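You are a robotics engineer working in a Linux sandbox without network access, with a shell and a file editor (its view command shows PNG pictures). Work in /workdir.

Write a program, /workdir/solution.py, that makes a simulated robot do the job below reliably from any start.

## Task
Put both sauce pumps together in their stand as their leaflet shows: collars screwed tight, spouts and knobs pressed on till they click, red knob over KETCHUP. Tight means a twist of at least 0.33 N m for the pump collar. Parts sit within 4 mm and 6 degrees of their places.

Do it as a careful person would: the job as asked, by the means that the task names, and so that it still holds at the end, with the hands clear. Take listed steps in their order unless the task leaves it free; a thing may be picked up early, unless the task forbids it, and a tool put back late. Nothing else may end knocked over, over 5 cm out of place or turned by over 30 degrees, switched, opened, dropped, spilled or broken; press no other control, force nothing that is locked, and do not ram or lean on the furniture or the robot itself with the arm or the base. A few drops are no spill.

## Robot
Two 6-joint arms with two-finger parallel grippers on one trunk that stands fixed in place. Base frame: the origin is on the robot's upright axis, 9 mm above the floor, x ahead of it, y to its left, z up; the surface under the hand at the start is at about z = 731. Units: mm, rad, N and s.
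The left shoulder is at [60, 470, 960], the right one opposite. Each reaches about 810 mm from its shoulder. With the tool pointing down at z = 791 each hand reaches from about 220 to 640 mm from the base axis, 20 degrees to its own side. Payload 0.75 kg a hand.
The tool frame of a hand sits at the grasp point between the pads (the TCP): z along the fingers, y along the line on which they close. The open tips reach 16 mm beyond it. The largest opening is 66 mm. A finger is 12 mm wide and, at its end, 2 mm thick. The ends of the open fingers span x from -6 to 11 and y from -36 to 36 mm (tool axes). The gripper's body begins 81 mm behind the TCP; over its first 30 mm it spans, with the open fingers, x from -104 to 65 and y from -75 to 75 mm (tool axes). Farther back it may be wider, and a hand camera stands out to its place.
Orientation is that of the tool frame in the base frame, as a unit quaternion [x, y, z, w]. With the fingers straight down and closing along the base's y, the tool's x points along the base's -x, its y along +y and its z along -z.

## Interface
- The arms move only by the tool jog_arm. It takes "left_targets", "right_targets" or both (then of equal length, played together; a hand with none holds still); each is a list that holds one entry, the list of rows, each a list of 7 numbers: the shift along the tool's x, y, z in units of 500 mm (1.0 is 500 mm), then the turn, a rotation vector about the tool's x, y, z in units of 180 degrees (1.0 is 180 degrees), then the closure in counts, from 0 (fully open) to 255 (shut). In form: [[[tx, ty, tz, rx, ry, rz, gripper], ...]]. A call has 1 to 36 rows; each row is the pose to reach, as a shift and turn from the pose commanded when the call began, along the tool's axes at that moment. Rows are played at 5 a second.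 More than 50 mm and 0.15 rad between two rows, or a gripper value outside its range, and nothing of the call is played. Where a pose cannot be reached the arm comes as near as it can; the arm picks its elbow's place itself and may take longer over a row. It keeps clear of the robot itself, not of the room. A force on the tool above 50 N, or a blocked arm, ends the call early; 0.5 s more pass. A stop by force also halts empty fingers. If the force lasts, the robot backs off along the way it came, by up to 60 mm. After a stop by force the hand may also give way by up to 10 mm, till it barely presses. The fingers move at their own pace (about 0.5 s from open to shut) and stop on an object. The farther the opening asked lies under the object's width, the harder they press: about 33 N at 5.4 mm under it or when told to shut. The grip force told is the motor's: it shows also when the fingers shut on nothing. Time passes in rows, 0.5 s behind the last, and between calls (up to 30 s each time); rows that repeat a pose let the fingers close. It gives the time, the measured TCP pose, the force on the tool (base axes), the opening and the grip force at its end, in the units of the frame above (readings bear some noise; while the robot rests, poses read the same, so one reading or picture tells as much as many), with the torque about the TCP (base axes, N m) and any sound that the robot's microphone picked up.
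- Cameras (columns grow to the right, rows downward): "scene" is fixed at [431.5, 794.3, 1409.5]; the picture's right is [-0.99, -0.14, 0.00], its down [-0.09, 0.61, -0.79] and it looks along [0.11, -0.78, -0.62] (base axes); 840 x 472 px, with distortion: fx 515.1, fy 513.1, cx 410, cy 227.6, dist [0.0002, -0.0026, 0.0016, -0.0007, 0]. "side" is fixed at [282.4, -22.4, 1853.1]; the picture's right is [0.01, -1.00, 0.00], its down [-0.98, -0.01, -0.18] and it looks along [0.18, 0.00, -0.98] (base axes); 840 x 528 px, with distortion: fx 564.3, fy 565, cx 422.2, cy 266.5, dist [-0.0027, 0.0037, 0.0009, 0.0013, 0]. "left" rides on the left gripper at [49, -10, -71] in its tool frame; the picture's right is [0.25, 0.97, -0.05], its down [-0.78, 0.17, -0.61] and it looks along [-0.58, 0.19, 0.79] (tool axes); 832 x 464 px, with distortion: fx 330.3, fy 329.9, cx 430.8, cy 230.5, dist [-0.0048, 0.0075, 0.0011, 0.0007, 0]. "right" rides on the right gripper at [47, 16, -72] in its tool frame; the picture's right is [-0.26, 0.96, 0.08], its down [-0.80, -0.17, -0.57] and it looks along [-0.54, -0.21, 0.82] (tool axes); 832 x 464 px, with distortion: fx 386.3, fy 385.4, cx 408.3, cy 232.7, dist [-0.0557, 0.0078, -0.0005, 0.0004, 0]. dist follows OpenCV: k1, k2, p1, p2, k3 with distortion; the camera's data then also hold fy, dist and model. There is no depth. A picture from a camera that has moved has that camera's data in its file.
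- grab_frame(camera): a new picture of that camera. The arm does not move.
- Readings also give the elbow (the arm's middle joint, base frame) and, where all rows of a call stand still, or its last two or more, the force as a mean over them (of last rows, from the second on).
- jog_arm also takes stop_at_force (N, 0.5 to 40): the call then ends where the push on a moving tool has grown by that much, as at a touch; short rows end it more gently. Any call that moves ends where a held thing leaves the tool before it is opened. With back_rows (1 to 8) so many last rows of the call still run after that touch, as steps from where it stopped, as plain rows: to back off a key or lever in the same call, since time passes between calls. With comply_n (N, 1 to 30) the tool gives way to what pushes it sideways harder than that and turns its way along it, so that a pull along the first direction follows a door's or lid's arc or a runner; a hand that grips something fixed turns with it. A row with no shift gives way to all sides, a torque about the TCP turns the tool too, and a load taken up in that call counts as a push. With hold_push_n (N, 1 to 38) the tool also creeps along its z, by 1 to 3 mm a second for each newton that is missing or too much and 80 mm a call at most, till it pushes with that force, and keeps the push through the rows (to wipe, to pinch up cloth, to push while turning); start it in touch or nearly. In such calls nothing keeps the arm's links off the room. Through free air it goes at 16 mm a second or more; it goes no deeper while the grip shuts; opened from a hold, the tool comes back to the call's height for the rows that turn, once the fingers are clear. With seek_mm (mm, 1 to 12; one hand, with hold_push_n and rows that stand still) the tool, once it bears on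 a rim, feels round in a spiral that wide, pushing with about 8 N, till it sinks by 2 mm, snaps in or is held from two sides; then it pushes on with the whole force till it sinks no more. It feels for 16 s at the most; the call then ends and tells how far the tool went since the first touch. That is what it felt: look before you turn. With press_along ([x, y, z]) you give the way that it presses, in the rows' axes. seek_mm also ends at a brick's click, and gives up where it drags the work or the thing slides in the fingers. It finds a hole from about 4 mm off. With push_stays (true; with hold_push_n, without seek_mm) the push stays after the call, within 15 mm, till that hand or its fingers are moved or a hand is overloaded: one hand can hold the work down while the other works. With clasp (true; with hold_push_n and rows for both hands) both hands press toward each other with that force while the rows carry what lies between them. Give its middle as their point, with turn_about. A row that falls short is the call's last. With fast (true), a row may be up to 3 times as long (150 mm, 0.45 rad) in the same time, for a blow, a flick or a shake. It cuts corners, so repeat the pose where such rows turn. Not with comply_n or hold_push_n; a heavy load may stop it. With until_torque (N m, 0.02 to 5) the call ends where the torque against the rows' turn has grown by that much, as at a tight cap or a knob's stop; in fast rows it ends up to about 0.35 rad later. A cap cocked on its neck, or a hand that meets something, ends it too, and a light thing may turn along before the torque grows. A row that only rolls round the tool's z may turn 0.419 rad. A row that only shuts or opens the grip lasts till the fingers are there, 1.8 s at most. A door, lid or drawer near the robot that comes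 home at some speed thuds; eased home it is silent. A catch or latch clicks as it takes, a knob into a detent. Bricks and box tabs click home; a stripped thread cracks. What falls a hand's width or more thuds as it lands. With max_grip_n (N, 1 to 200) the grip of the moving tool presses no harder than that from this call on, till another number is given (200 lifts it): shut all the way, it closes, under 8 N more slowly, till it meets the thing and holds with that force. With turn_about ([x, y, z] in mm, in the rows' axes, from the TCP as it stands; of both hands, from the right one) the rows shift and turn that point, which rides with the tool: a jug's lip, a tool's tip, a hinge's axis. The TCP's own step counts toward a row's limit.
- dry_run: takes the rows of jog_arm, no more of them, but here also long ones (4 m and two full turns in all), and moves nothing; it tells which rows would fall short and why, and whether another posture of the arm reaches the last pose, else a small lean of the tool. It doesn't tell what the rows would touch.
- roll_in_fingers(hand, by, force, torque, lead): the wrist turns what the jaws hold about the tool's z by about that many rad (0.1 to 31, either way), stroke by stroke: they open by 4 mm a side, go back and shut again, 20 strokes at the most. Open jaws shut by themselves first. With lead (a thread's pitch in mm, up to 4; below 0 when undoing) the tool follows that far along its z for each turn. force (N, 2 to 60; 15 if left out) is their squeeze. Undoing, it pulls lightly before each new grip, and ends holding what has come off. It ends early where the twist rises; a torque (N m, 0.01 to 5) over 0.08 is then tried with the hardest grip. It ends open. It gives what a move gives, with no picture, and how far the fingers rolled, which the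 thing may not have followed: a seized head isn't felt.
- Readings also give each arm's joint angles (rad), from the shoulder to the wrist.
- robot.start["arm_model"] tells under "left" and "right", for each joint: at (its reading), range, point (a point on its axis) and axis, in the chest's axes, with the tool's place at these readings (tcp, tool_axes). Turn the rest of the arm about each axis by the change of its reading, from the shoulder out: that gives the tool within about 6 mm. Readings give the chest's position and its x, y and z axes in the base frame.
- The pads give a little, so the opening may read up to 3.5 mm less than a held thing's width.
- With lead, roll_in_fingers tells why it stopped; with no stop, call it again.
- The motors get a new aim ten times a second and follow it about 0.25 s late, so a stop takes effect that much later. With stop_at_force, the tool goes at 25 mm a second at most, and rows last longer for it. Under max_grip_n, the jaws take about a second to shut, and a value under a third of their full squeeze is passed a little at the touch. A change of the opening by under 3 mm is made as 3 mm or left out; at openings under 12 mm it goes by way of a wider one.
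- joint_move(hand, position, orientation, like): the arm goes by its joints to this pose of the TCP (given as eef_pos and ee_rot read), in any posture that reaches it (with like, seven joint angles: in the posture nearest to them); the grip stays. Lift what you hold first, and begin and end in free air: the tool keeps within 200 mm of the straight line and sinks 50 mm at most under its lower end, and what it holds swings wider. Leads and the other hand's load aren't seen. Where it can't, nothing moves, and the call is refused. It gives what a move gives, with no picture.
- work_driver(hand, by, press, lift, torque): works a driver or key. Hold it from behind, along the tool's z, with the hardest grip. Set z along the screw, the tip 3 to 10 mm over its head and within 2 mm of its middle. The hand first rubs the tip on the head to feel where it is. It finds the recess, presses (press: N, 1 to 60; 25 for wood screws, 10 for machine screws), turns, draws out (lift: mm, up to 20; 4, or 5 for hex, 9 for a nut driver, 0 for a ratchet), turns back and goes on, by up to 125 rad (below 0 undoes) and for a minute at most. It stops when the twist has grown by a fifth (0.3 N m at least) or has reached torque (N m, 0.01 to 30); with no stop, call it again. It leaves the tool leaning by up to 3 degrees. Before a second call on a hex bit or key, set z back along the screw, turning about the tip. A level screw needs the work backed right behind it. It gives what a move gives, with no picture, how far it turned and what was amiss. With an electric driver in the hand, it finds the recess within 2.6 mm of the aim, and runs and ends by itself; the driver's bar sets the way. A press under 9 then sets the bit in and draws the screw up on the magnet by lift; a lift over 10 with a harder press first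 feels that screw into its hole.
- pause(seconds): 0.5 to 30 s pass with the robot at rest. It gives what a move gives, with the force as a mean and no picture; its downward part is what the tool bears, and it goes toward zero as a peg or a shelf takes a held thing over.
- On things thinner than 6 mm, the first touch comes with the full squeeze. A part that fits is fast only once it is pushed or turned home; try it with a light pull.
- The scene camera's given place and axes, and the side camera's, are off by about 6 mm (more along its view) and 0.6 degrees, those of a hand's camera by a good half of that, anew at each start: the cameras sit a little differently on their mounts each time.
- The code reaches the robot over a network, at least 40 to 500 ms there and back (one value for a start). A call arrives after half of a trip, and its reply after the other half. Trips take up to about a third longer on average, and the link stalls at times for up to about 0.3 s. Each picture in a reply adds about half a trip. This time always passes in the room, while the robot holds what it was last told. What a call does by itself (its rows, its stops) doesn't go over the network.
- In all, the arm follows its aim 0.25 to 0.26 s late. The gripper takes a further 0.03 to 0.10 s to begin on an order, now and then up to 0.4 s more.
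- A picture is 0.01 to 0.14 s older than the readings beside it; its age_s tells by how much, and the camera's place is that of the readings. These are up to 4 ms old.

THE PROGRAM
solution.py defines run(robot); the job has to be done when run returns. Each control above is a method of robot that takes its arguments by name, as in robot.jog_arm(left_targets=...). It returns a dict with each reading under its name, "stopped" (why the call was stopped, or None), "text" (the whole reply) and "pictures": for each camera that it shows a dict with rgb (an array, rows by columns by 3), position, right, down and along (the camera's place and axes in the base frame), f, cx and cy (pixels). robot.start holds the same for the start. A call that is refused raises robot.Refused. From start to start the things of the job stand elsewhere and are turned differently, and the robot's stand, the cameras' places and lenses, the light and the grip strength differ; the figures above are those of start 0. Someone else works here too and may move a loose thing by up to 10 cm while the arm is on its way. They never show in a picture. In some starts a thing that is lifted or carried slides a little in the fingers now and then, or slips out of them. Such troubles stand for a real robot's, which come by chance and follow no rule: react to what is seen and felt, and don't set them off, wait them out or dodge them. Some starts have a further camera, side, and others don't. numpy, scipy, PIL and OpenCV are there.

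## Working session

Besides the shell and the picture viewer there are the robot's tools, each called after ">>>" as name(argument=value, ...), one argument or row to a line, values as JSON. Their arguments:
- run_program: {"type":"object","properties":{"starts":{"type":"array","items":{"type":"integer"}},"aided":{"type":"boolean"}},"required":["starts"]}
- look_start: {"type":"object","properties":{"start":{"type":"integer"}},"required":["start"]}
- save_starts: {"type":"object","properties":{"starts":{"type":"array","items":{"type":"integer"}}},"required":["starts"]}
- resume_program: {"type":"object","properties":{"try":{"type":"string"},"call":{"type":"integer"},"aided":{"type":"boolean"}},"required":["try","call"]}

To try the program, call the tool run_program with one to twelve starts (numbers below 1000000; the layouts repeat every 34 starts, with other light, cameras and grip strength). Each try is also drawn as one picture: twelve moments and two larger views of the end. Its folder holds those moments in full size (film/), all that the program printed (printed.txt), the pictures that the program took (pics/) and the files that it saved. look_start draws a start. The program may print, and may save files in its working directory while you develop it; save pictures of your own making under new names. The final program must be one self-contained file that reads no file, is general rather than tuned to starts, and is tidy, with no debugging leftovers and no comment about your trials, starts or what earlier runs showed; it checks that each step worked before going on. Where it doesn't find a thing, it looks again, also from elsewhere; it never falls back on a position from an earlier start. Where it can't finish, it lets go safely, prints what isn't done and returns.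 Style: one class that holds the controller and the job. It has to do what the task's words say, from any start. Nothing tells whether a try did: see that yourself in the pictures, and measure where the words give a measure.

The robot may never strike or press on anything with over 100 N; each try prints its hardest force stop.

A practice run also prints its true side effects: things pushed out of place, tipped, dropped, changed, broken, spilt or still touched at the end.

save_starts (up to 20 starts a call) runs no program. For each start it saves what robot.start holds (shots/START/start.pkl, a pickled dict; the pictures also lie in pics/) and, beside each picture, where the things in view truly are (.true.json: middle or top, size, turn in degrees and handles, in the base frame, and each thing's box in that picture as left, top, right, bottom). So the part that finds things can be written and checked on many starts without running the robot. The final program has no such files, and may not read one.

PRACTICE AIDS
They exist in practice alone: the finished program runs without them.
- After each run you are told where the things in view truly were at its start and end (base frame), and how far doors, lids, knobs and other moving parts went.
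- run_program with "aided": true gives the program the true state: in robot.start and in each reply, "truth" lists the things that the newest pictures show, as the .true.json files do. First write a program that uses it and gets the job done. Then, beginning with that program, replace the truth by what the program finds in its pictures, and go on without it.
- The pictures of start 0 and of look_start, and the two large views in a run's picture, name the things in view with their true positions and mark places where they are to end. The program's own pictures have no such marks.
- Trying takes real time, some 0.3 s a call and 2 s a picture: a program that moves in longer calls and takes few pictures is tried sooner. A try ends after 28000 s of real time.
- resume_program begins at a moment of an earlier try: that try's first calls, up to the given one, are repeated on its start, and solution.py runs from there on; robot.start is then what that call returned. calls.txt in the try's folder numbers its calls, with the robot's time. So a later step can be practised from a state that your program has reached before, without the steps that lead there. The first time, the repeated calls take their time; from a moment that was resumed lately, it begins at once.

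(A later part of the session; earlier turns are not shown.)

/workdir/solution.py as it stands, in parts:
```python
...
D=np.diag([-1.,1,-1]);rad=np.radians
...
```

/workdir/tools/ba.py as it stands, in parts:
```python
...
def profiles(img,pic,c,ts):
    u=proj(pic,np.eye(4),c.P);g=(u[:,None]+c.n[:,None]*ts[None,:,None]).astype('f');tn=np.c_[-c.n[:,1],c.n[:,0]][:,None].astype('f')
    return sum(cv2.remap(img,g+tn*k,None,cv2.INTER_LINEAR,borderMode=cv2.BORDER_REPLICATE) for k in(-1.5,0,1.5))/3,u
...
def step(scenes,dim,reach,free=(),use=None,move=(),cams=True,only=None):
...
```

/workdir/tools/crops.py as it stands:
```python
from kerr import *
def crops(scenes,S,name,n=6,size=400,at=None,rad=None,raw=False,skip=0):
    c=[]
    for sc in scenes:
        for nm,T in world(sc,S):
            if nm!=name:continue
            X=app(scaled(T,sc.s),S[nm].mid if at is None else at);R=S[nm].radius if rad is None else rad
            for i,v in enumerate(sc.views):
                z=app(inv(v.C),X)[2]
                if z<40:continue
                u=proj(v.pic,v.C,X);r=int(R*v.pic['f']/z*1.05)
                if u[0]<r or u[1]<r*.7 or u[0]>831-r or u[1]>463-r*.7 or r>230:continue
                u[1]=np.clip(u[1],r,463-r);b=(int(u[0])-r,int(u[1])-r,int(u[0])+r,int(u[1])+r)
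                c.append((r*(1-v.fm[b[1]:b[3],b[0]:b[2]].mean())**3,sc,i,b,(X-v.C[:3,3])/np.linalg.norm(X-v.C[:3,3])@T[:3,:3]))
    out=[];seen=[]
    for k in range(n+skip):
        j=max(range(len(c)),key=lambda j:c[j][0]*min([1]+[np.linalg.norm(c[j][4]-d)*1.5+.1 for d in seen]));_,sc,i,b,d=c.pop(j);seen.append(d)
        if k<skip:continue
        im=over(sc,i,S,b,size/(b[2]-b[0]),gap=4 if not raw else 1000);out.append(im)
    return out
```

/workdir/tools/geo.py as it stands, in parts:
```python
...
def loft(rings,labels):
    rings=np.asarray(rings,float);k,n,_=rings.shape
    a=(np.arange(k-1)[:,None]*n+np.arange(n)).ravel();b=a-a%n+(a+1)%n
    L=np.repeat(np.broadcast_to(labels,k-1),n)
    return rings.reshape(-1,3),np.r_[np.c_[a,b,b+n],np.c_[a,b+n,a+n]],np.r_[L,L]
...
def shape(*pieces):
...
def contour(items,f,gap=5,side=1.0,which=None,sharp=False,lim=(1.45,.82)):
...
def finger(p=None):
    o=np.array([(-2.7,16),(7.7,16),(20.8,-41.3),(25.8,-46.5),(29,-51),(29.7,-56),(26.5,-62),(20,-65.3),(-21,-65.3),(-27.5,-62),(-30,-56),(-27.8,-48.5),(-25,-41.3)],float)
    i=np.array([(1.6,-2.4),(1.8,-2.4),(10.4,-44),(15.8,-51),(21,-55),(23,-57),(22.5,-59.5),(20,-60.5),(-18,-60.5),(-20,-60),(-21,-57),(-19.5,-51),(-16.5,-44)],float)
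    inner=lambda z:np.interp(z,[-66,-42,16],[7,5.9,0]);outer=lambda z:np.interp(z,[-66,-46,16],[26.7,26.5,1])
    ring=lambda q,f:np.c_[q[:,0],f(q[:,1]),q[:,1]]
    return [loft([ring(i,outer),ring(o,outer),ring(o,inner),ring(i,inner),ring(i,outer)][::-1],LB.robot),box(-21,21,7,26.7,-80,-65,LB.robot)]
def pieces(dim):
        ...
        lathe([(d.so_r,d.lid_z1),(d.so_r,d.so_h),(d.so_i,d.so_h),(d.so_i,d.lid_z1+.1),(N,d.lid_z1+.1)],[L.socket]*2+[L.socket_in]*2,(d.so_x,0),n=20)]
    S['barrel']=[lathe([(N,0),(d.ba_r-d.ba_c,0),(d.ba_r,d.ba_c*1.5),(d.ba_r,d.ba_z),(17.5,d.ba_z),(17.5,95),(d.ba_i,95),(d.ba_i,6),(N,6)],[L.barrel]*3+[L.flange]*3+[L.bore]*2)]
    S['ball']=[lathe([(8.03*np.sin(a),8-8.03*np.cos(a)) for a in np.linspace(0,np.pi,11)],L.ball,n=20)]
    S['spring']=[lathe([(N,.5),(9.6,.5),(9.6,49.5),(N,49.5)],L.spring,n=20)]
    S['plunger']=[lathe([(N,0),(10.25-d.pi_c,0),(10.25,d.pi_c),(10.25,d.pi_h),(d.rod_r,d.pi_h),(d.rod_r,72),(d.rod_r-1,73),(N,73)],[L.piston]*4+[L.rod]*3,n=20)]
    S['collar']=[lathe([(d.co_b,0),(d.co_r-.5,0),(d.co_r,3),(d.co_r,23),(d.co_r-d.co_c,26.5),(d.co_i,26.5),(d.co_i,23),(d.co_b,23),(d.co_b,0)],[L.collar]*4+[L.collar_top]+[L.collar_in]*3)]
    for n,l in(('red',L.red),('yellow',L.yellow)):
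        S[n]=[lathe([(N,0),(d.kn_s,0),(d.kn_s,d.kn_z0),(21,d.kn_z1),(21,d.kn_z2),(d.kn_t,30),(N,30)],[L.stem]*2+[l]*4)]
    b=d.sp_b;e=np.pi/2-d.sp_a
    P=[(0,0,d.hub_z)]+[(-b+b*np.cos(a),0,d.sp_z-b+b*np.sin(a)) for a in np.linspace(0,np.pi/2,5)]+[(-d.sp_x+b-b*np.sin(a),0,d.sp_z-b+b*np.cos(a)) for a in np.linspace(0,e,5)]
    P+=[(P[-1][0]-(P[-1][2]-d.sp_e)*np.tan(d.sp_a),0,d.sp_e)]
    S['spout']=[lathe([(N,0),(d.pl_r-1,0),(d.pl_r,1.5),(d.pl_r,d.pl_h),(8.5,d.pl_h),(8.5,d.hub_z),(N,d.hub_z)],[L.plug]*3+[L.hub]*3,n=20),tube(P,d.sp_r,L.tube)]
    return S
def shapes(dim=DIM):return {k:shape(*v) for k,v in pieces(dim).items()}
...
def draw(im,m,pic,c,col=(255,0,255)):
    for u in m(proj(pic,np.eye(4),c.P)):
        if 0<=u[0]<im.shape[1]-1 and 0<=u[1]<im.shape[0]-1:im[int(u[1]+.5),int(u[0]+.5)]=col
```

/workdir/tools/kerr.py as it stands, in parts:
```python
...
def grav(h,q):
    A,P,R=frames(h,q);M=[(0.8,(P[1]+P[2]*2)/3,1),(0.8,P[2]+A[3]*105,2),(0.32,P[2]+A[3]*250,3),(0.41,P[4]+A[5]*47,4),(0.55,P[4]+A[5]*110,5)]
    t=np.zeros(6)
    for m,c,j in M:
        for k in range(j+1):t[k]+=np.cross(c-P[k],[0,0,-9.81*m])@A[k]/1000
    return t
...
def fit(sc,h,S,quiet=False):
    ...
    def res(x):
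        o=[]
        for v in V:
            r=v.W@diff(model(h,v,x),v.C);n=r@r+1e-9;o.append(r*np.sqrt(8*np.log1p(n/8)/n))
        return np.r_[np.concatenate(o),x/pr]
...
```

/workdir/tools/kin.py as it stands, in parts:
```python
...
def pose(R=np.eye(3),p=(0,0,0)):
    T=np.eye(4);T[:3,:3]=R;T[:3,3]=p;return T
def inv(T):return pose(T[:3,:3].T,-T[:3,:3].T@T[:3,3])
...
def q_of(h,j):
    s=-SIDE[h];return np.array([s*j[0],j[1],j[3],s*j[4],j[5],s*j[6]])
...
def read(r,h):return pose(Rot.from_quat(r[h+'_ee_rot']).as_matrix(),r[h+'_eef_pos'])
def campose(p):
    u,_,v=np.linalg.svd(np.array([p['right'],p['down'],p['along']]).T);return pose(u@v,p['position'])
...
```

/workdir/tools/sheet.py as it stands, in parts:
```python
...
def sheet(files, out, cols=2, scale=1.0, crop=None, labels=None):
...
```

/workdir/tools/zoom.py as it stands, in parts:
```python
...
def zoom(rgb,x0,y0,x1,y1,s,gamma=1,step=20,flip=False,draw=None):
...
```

View /workdir/v/a.png

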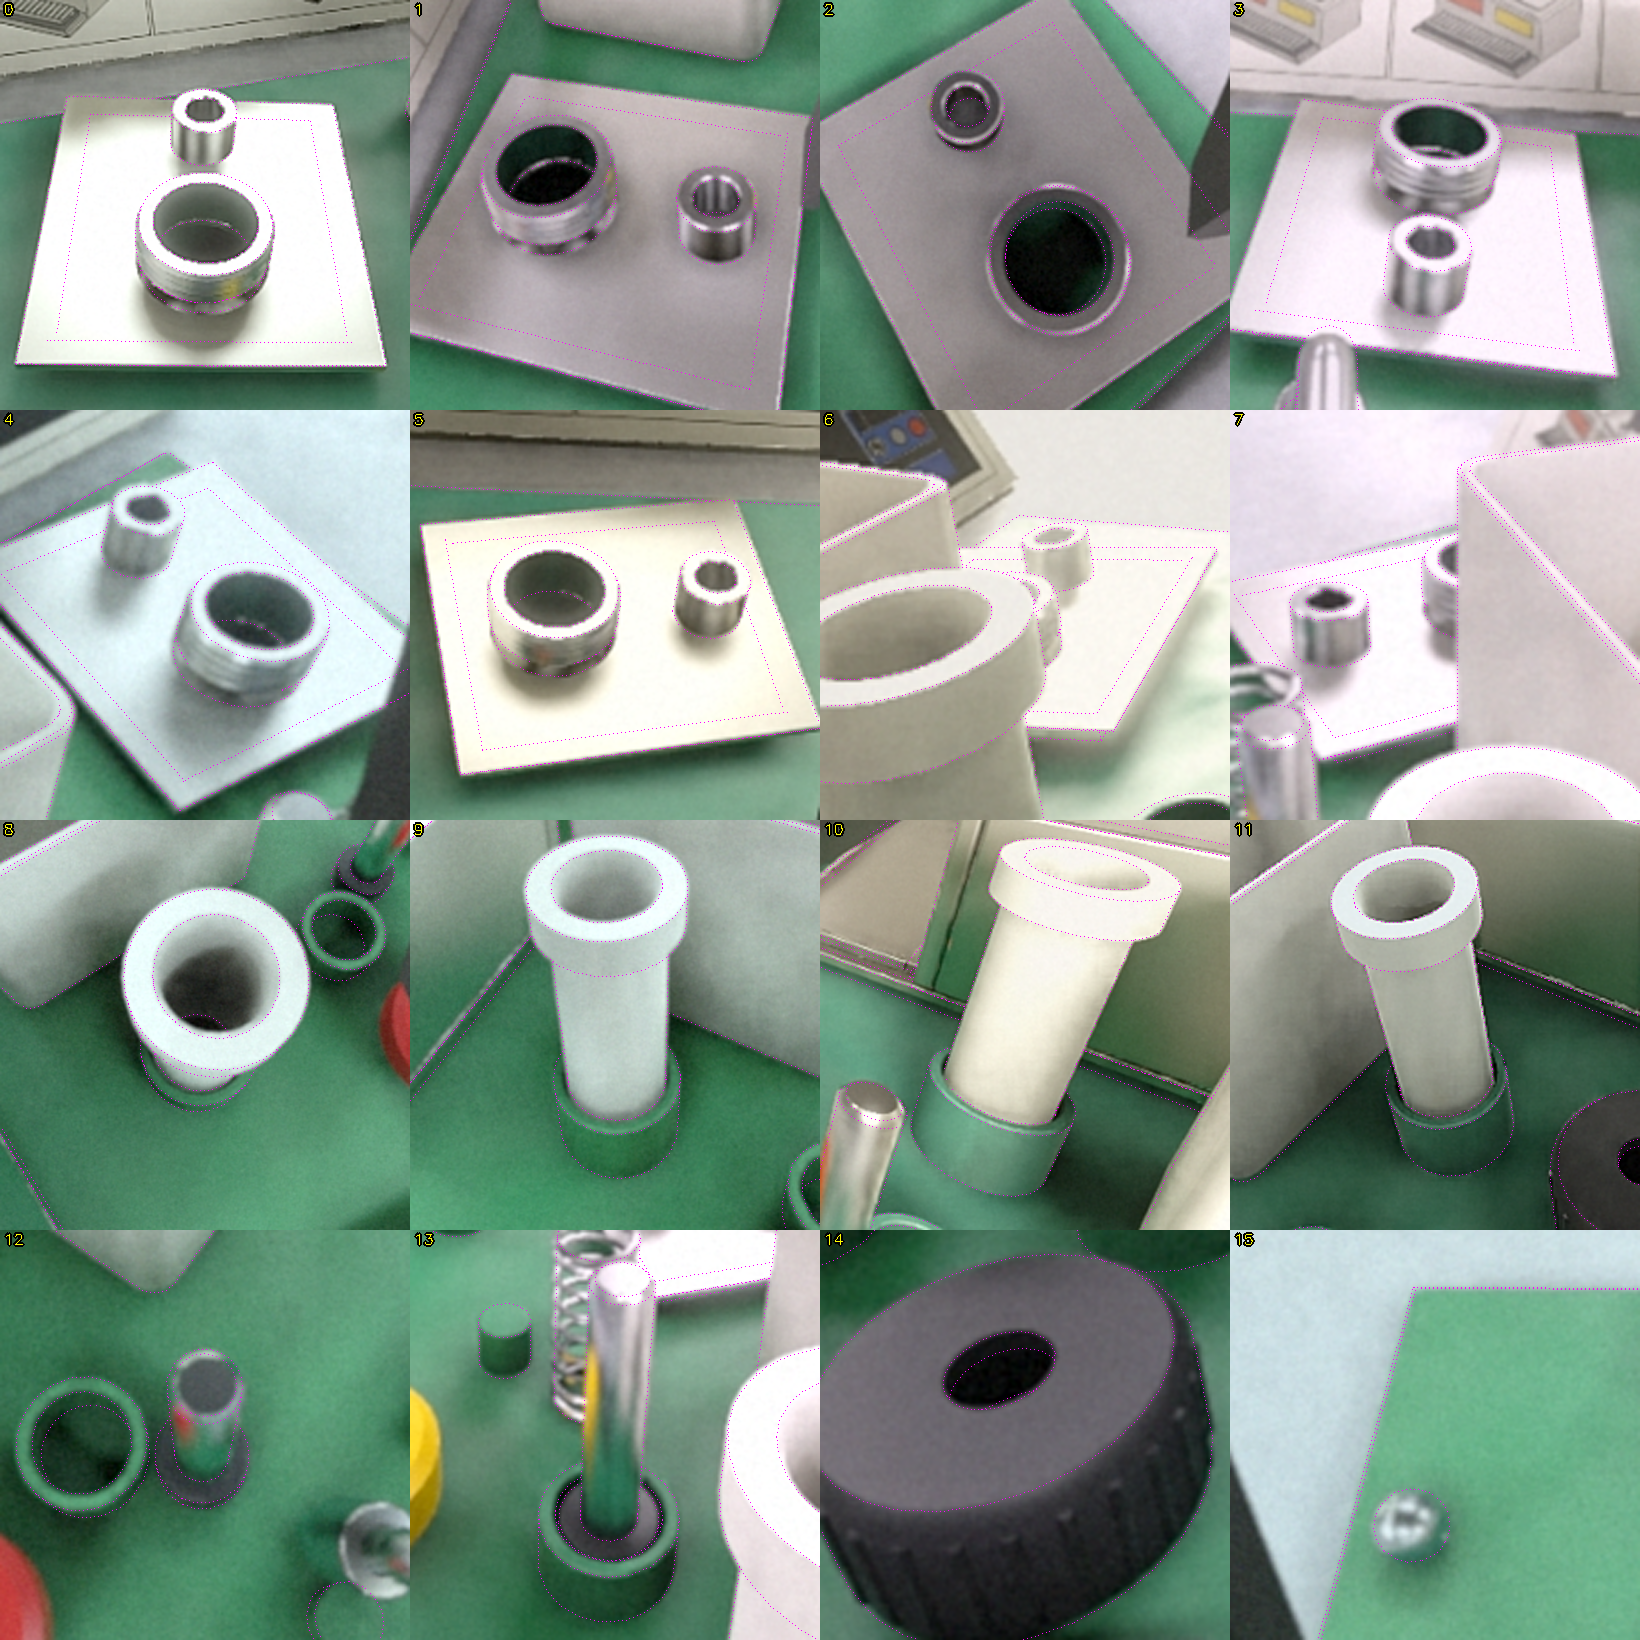

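```bash
cd /workdir && cat > /tmp/a.py <<'EOF'
import sys; sys.path.insert(0,'tools')
from crops import *
scenes,dim=pickle.load(open('v/scenes4.pkl','rb'));dim.update(lid_z0=6)
S=shapes(dim)
def hit(v,u,z):
    p=v.pic;d=v.C[:3,:3]@np.r_[cv2.undistortPoints(np.array([[u]],'f'),np.array([[p['f'],0,p['cx']],[0,p['fy'],p['cy']],[0,0,1]]),np.array(p['dist']))[0,0],1];return v.C[:3,3]+d*(z-v.C[2,3])/d[2]
for sc in scenes:
    for n,lo,hi in(('red',-8,8),('yellow',18,32)):
        P=[]
        for v in sc.views:
            h=cv2.cvtColor(v.pic['rgb'],cv2.COLOR_RGB2HSV).astype(int);H=(h[...,0]+90)%180-90;m=((H>lo)&(H<hi)&(h[...,1]>130)&(h[...,2]>90)).astype('u1')
            k,l,st,c=cv2.connectedComponentsWithStats(m)
            for j in range(1,k):
                if st[j,4]>900 and .75<st[j,2]/st[j,3]<1.33 and st[j,4]>.68*st[j,2]*st[j,3]:P.append(hit(v,c[j],sc.B[2,3]+20))
        p=np.median(P,0);print(n,p,len(P));sc.parts.append([n,pose(np.eye(3),p-[0,0,20])])
sc=scenes[1]
# lying spouts: plug end, first bend, nozzle end (flipped picture coordinates)
for vi,pts in((20,[(478,271),(385,243),(367,358)]),(44,[(425,182),(484,153),(424,116)])):
    v=sc.views[vi];Q=np.array([hit(v,(831-x,463-y),sc.B[2,3]+z) for (x,y),z in zip(pts,(9,6,4))]);M=np.array([(0,0,0),(-2,0,52),(-64,0,36)])*sc.s
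    R=Rot.align_vectors(Q-Q.mean(0),M-M.mean(0))[0].as_matrix();sc.parts.append(['spout',pose(R,Q.mean(0)-R@M.mean(0))])
use=('red','yellow','spout')
for reach in(10,8,6,6):print(step(scenes,dim,reach,(),use,move=use,cams=False))
free=[k for k in dim if k.startswith(('kn_','sp_','pl_','hub'))]
for reach in(6,6,5,5,4,4,4,4,3,3,3):print(step(scenes,dim,reach,free,use,move=use,cams=False))
print({k:round(float(dim[k]),2) for k in free})
pickle.dump((scenes,dim),open('v/scenes5.pkl','wb'));S=shapes(dim)
sheet(crops(scenes,S,'spout',8,410)+crops(scenes,S,'yellow',4,410),'v/a.png',4)
EOF
python /tmp/a.py
```

```text
red [ 506.1521707  -267.29709213  779.1652156 ] 4
yellow [494.34629011 229.15188314 779.1652156 ] 12
red [ 555.29924456 -272.75835626  766.24184351] 11
yellow [554.09902128 232.70693256 766.24184351] 11
1.424
0.855
0.816
0.793
0.789
0.467
0.463
0.454
0.435
0.426
0.419
0.418
0.542
0.479
0.427
{'kn_s': 13.92, 'kn_z0': 11.87, 'kn_z1': 14.95, 'kn_z2': 27.05, 'kn_t': 18.09, 'sp_r': 4.37, 'pl_r': 3.97, 'pl_h': 14.16, 'hub_z': 32.63, 'sp_z': 51.99, 'sp_x': 61.26, 'sp_b': 8.82, 'sp_e': 33.94, 'sp_a': 0.22}
```

View /workdir/v/a.png

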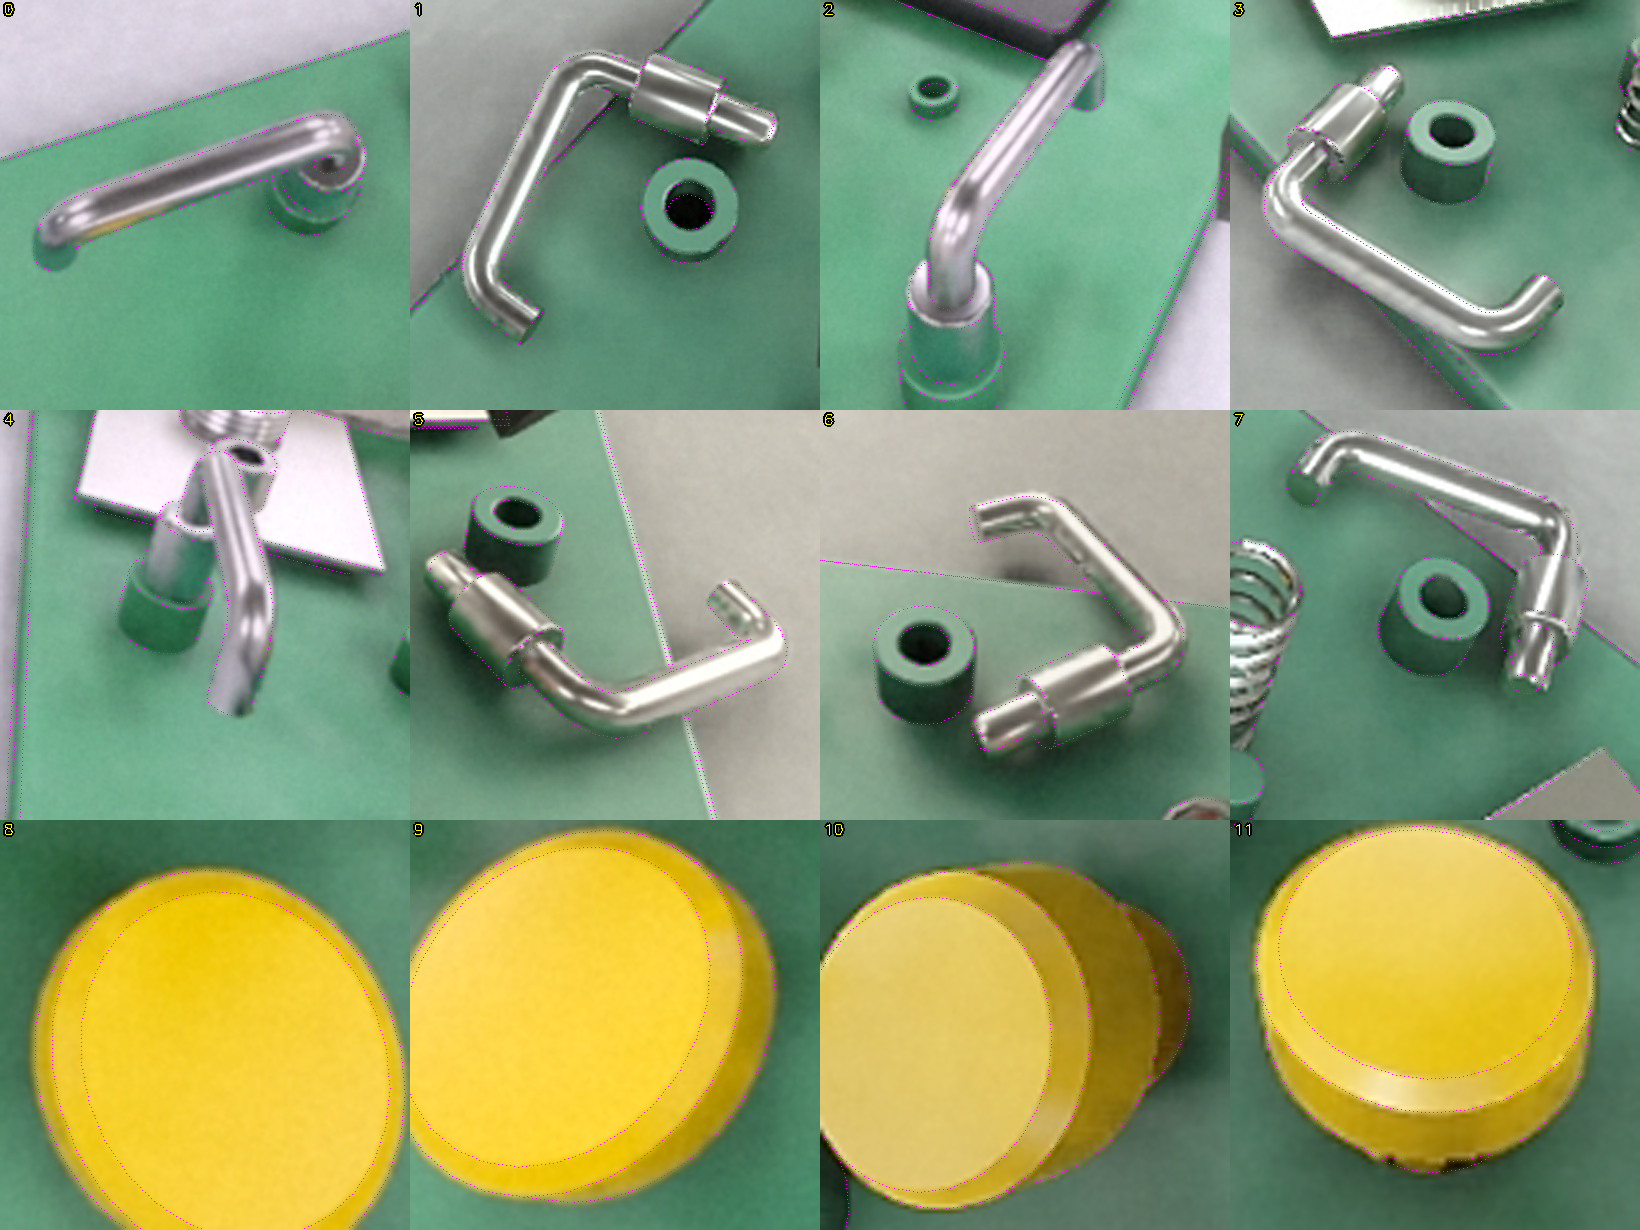

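```bash
cd /workdir && python - <<'EOF'
s=open('tools/geo.py').read()
a=s.index("    b=d.sp_b;");b=s.index("    S['spout']")
s=s[:a]+'''    K=np.array([(0,0,d.hub_z),(0,0,d.sp_z0),(-d.sp_x,0,d.sp_z),(-d.sp_x2,0,d.sp_e)]);P=[K[0]]
    for A,B,C in zip(K,K[1:],K[2:]):
        P+=[B+d.sp_b*((1-t)**2*(A-B)/np.linalg.norm(A-B)+t*t*(C-B)/np.linalg.norm(C-B)) for t in np.linspace(0,1,5)]
    P+=[K[3]]
'''+s[b:]
open('tools/geo.py','w').write(s)
EOF
cat > /tmp/a.py <<'EOF'
import sys; sys.path.insert(0,'tools')
from crops import *
scenes,dim=pickle.load(open('v/scenes5.pkl','rb'));dim.pop('sp_a');dim.update(sp_z0=50,sp_z=54,sp_x2=63.5,pl_r=5,sp_r=4.6)
use=('spout',)
free=[k for k in dim if k.startswith(('sp_','pl_','hub'))]
for reach in(4,4,4,4,3,3,3,2,2):print(step(scenes,dim,reach,free,use,move=use,cams=False))
print({k:round(float(dim[k]),2) for k in free})
pickle.dump((scenes,dim),open('v/scenes6.pkl','wb'));S=shapes(dim);print(np.ptp(S['spout'].V,axis=0))
F=shape(*finger())
L=pickle.load(open('runs/009_start6/log.pkl','rb'));ims=[]
def fing(w):return [pose(np.eye(3),[0,w/2,0]),pose(np.diag([1,-1,1.]),[0,-w/2,0])]
for e in [L[0],L[2],L[4]]:
    p=e['pic'];M=inv(campose(p))@read(e['r'],'left');c=contour([(F,M@T) for T in fing(e['r']['left_gripper_width'])],p['f'],gap=2,side=.3,sharp=True)
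    ims.append(zoom(p['rgb'],0,0,832,464,1,.7,0,True,lambda im,m:draw(im,m,p,c)))
c=crops(scenes,S,'spout',4,416);ims.append(np.concatenate([c[1][:415,:415],c[3][:415,:415]],1))
sheet(ims,'v/a.png',2)
EOF
python /tmp/a.py
```

```text
1.039
0.925
0.874
0.819
0.748
0.736
0.721
0.656
0.645
{'sp_r': 4.43, 'pl_r': 4.14, 'pl_h': 14.72, 'hub_z': 33.38, 'sp_z': 51.9, 'sp_x': 60.67, 'sp_b': 10.08, 'sp_e': 33.69, 'sp_z0': 52.38, 'sp_x2': 63.43}
[76.27526642 16.85995007 56.76305903]
```

View /workdir/v/a.png

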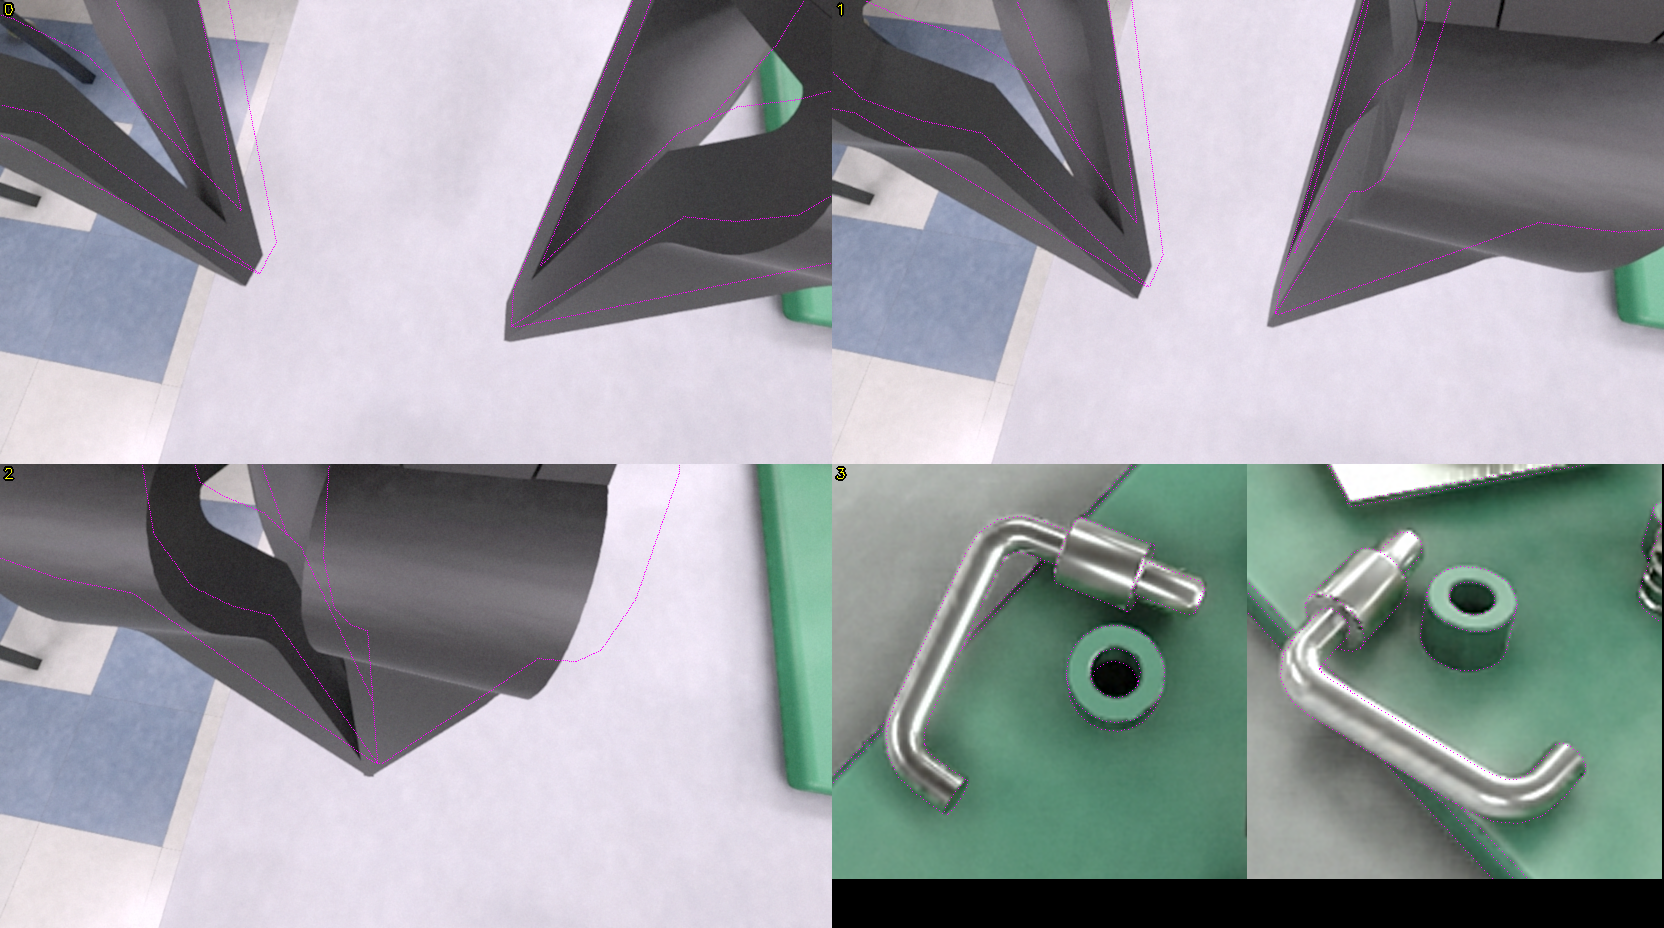

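```bash
cd /workdir && cat > /tmp/a.py <<'EOF'
import sys; sys.path.insert(0,'tools')
from crops import *
scenes,dim=pickle.load(open('v/scenes6.pkl','rb'));S=shapes(dim);X={}
for sc in scenes:
    for h in SIDE:X[sc.start,h]=fit(sc,h,S)[0]
pickle.dump(X,open('v/kerr.pkl','wb'))
views=[]
def mount(x):return pose(Rot.from_rotvec(x[6:9]).as_matrix(),x[9:12])
L=pickle.load(open('runs/009_start6/log.pkl','rb'))
for e in L[:5]:views.append(NS(pic=e['pic'],M=inv(campose(e['pic'])@mount(X[6,'left']))@read(e['r'],'left'),w=e['r']['left_gripper_width'],grp='6left'))
for sc in scenes:
    for h in SIDE:
        V=[v for v in sc.views if v.hand==h];v=V[0];p=dict(v.pic);p['rgb']=np.mean([v.pic['rgb'] for v in V],0).astype('u1')
        Ms=[inv(campose(v.pic)@mount(X[sc.start,h]))@read(v.r,h) for v in V];M=pose(Rot.from_matrix([m[:3,:3] for m in Ms]).mean().as_matrix(),np.median([m[:3,3] for m in Ms],0))
        views.append(NS(pic=p,M=M,w=v.r[h+'_gripper_width'],grp=f'{sc.start}{h}'))
for v in views[:5]:v.M=views[5].M
L=pickle.load(open('runs/008_start6/log.pkl','rb'));print([(e['cam'],e['tag']) for e in L])
for k,e in enumerate(L):
    if e['cam']!='right':continue
    T={}
    for h in SIDE:
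        q=q_of(h,e['r'][h+'_joint angles']);g=grav(h,q);x=X[6,h];T[h]=fk(h,q+x[:6]+x[12:18]*g+x[18:24]*np.tanh(g/.03))@inv(fk(h,q))
    views.append(NS(pic=e['pic'],M=inv(T['right']@campose(e['pic'])@mount(X[6,'right']))@T['left']@read(e['r'],'left'),w=e['r']['left_gripper_width'],grp=f't{k}'))
pickle.dump(views,open('v/fviews.pkl','wb'))
F=shape(*finger());ims=[]
def fing(w):return [pose(np.eye(3),[0,w/2,0]),pose(np.diag([1,-1,1.]),[0,-w/2,0])]
for v in [views[i] for i in(1,4,6,7,9,11,13,15)]:
    p=v.pic;c=contour([(F,v.M@T) for T in fing(v.w)],p['f'],gap=2,side=.3,sharp=True)
    ims.append(zoom(p['rgb'],0,0,832,464,1,.7,0,True,lambda im,m:draw(im,m,p,c)))
sheet(ims,'v/a.png',2)
EOF
python /tmp/a.py
```

```text
6 left off [-0.15 -0.45 -0.15  0.09 -0.91  1.36] cam [0.09 0.14 0.37] [-2.43  1.88  2.58] 
  comp [ 0.    0.01  0.21  0.3  -0.17  0.  ] lash [-0.   -0.05 -0.02  0.   -0.01  0.  ] 
  res [0.07 0.1  0.08] [0.43 0.44 0.31] fit 0.73
6 right off [ 0.41 -0.22 -0.27 -0.82 -0.31 -6.46] cam [ 0.08  0.53 -0.2 ] [ 0.67 -0.69  6.13] 
  comp [-0.    0.02  0.09  0.32  0.08  0.  ] lash [ 0.   -0.02 -0.03 -0.03 -0.05  0.  ] 
  res [0.08 0.07 0.07] [0.2  0.71 0.18] fit 0.74
3 left off [ 0.78  0.25  0.97 -1.37  2.71  3.66] cam [ 0.08 -0.26  0.13] [ 0.97  1.35 -3.54] 
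  comp [ 0.    0.05 -0.66  0.58  0.49  0.  ] lash [-0.    0.03  0.11 -0.08  0.04  0.  ] 
  res [0.13 0.31 0.17] [0.98 0.93 0.72] fit 0.79
3 right off [ 0.85  0.   -0.15 -2.24 -0.6  -0.67] cam [0.13 0.18 0.04] [-0.51  3.09  0.45] 
  comp [ 0.    0.    0.1   0.16 -0.28 -0.  ] lash [-0.    0.   -0.02 -0.04  0.04  0.  ] 
  res [0.15 0.16 0.14] [0.42 0.63 0.56] fit 0.75
[('right', 'mid'), ('right', 'mid'), ('right', 'mid'), ('right', 'mid'), ('right', 'mid'), ('right', 'mid'), ('right', 'mid'), ('right', 'mid'), ('right', 'near'), ('right', 'near'), ('right', 'near'), ('right', 'near'), ('right', 'near'), ('right', 'near'), ('right', 'near'), ('right', 'near'), ('right', 'near'), ('right', 'near'), ('right', 'near'), ('right', 'near'), ('right', 'near'), ('right', 'near'), ('left', 'own'), ('left', 'own'), ('left', 'own'), ('left', 'own'), ('left', 'own'), ('left', 'spout open'), ('left', 'spout shut'), ('left', 'spout up'), ('right', 'spout'), ('right', 'spout'), ('right', 'spout'), ('left', 'barrel open'), ('left', 'barrel shut'), ('left', 'barrel up'), ('right', 'barrel'), ('right', 'barrel'), ('left', 'pan open'), ('left', 'pan shut'), ('left', 'pan up'), ('right', 'pan'), ('right', 'pan'), ('right', 'pan'), ('left', 'jar open'), ('left', 'jar shut'), ('left', 'jar up'), ('right', 'jar'), ('right', 'jar'), ('right', 'jar')]
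```

View /workdir/v/a.png

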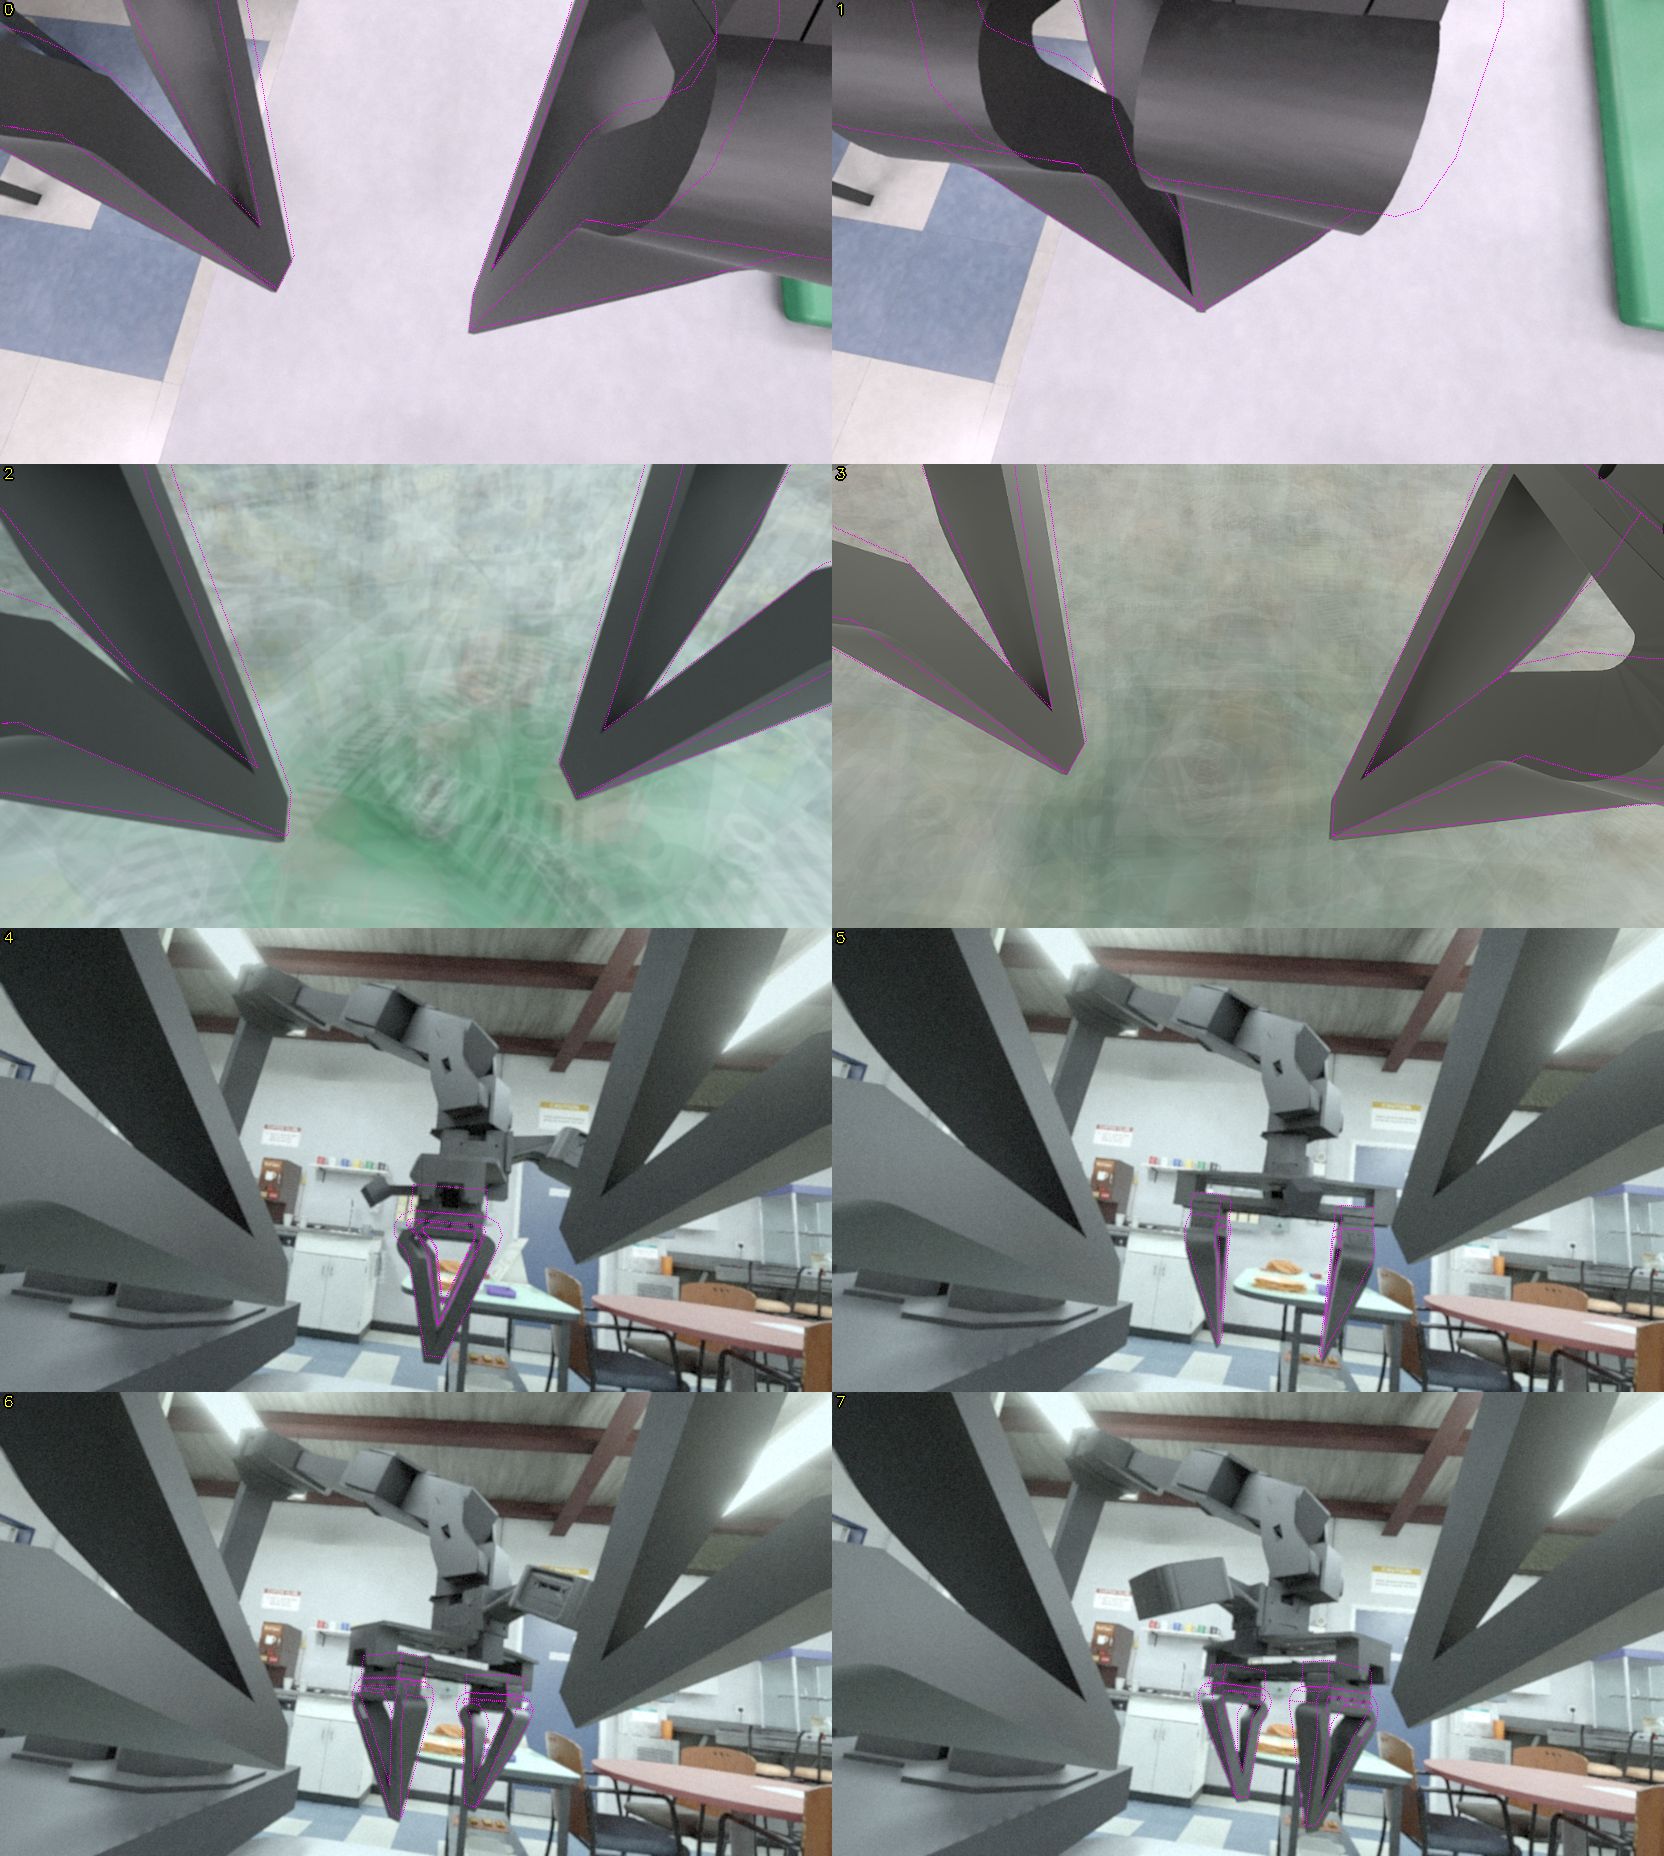

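```bash
cd /workdir && cat > tools/ffit.py <<'EOF'
import sys; sys.path.insert(0,'tools')
from crops import *
views=pickle.load(open('v/fviews.pkl','rb'))[:31]
for st in range(0,34):
    r=pickle.load(open(f'shots/{st}/start.pkl','rb'))
    for h in SIDE:p=r['pictures'][h];views.append(NS(pic=p,M=inv(campose(p))@read(r,h),w=r[h+'_gripper_width'],grp=f's{st}{h}'))
# outline (x,z) outer ring, window ring; faces y=a+b*z
o=[(-2.7,16),(8,16),(20.8,-39.5),(25.8,-43.5),(28.7,-48),(29,-53),(26,-58.5),(20,-62),(-19,-62),(-25,-58.5),(-28,-52),(-27,-46),(-24,-39.5)]
i=[(1.6,-2.4),(1.7,-2.4),(10.4,-42),(15.8,-47),(20,-50.5),(21,-52.5),(20.5,-54.5),(18.5,-55.5),(-18,-55.5),(-19,-55),(-19.5,-54),(-18.5,-49),(-16.5,-42)]
x0=np.r_[np.ravel(o),np.ravel(i),0,5.5,6.5,1,24.5,-40,0,-20,20,7,25,-75].astype(float)
def mesh(x):
    o,i=x[:26].reshape(-1,2),x[26:52].reshape(-1,2).copy();i[1]=i[0]+[.1,0];a,b,c,d,e,f,g=x[52:59]
    inner=lambda z:np.where(z>-40,a+(b-a)*(16-z)/56,b+(c-b)*(-40-z)/22);outer=lambda z:np.minimum(e,d+(e-d)*(16-z)/(16-f))
    ring=lambda q,f:np.c_[q[:,0],f(q[:,1]),q[:,1]+g*.1*f(q[:,1])]
    return [loft([ring(i,outer),ring(o,outer),ring(o,inner),ring(i,inner),ring(i,outer)][::-1],LB.robot),box(*x[59:64],o[7,1],LB.robot)]
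def fing(w):return [pose(np.eye(3),[0,w/2,0]),pose(np.diag([1,-1,1.]),[0,-w/2,0])]
x=x0.copy();G=sorted({v.grp for v in views});n=len(x);acc=np.zeros((len(G),6))
for v in views:v.img=np.log(cv2.GaussianBlur(v.pic['rgb'].astype('f'),(0,0),.8)+15)*60
for it,reach in enumerate([24,20,16,12,24,20,16,12,10,8,8,8,6,6,5,4,4,3,3]):
    F=shape(*mesh(x));dV=np.array([(np.concatenate([p[0] for p in mesh(x+.01*e)])-F.V)/.01 for e in np.eye(n)])
    N=n+6*len(G);H=np.zeros((N,N));g=np.zeros(N);res=[]
    for v in views:
        f=v.pic['f'];Ts=fing(v.w);c=contour([(F,v.M@T) for T in Ts],f,gap=6,side=.5,sharp=it>9 and v.grp[0]!='t')
        if len(c.P)<10:continue
        rc=reach if v.grp[0]!='t' else max(2,reach//2)
        ts=np.arange(-rc-2,rc+2.01,.5);P,u=profiles(v.img,v.pic,c,ts);D=P[:,4:]-P[:,:-4];t=ts[2:-2]
        Gd=np.where((c.b==0)[:,None],D.max(2),np.abs(D).max(2))*np.exp(-(t/rc)**2*.5);j=Gd.argmax(1);off=t[j]
        ok=(Gd.max(1)>np.where(c.b==0,10,4))&(u>3).all(1)&(u<[828,460]).all(1)&(np.abs(off)<rc);w=ok/(1+(off/(rc*.4))**2)**1.5*(.3 if v.grp[0]=='s' else 1)*.1;res.append(off[ok])
        X=app(inv(v.M),c.P);Gr=np.c_[c.n,-(c.n*c.P[:,:2]).sum(1)/c.P[:,2]]*(f/c.P[:,2:])@v.M[:3,:3]
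        d=dV[:,c.v[:,0]]*(1-c.t[:,None])+dV[:,c.v[:,1]]*c.t[:,None];d[:,:,1]*=np.where(c.item==0,1,-1)
        J=np.c_[(d*Gr).sum(2).T,np.cross(X,Gr),Gr];k=n+6*G.index(v.grp);idx=np.r_[0:n,k:k+6];H[np.ix_(idx,idx)]+=J.T@(J*w[:,None]);g[idx]+=J.T@(w*off)
    pr=np.r_[np.full(n,1 if it>3 else 1e9),np.concatenate([1/np.array([.008]*3+[3]*3 if k[0]=='s' else [.02]*3+[4]*3 if k[0]=='t' else [.001]*3+[.15]*3)**2 for k in G])]
    d=np.linalg.solve(H+np.diag(pr*1.2),g-pr*np.r_[x-x0,acc.ravel()]);x+=d[:n];e=d[n:].reshape(-1,6);acc+=e
    for v in views:k=e[G.index(v.grp)];v.M=v.M@pose(Rot.from_rotvec(k[:3]).as_matrix(),k[3:])
    print(reach,np.mean(np.abs(np.concatenate(res))).round(2),end='; ')
np.set_printoptions(precision=2,suppress=True,linewidth=150);print();print(x.round(2).tolist())
m=np.array([k[0]=='s' for k in G]);print(np.median(acc[m],0)*[57,57,57,1,1,1],acc[m].std(0)*[57,57,57,1,1,1],acc[:4]*[57,57,57,1,1,1])
pickle.dump((views,x),open('v/fviews2.pkl','wb'));F=shape(*mesh(x));ims=[]
for v in [views[i] for i in(1,4,7,8)]:
    p=v.pic;c=contour([(F,v.M@T) for T in fing(v.w)],p['f'],gap=2,side=.3,sharp=True)
    ims.append(zoom(p['rgb'],0,0,832,464,1,.7,0,True,lambda im,m:draw(im,m,p,c)))
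sheet(ims,'v/a.png',2)
EOF
time python tools/ffit.py
```

```text
24 7.51; 20 4.68; 16 3.47; 12 2.73; 24 4.04; 20 2.43; 16 1.69; 12 1.15; 10 0.93; 8 0.76; 8 1.32; 8 1.0; 6 0.94; 6 0.71; 5 0.6; 4 0.52; 4 0.51; 3 0.42; 3 0.42; 
[-1.76, 16.72, 8.27, 16.67, 18.86, -38.83, 25.47, -45.74, 26.51, -47.6, 29.3, -54.9, 28.3, -59.87, 23.14, -63.78, -18.98, -61.65, -25.09, -58.38, -27.75, -52.21, -25.32, -46.79, -21.91, -39.79, 1.77, -1.4, 1.7, -2.4, 10.12, -43.58, 14.48, -48.23, 18.25, -52.3, 18.92, -53.23, 18.83, -54.65, 17.55, -55.9, -18.0, -55.51, -19.07, -55.3, -18.42, -54.42, -16.5, -49.65, -13.74, -44.28, 0.23, 5.69, 8.67, 1.44, 24.59, -39.17, 1.09, -19.53, 19.02, 8.06, 25.73, -75.25]
[ 0.01  0.01  0.01  0.56 -0.41 -0.35] [0.17 0.17 0.19 2.71 1.99 2.93] [[-0.04 -0.01  0.09 -0.16  0.4   0.39]
 [ 0.02  0.05 -0.01 -0.5  -0.03 -0.4 ]
 [-0.03 -0.05 -0.07  0.36  0.19 -0.19]
 [ 0.09 -0.03 -0.12  0.34  0.65 -0.08]]
real	0m12.958s
user	0m22.842s
sys	0m1.326s
```

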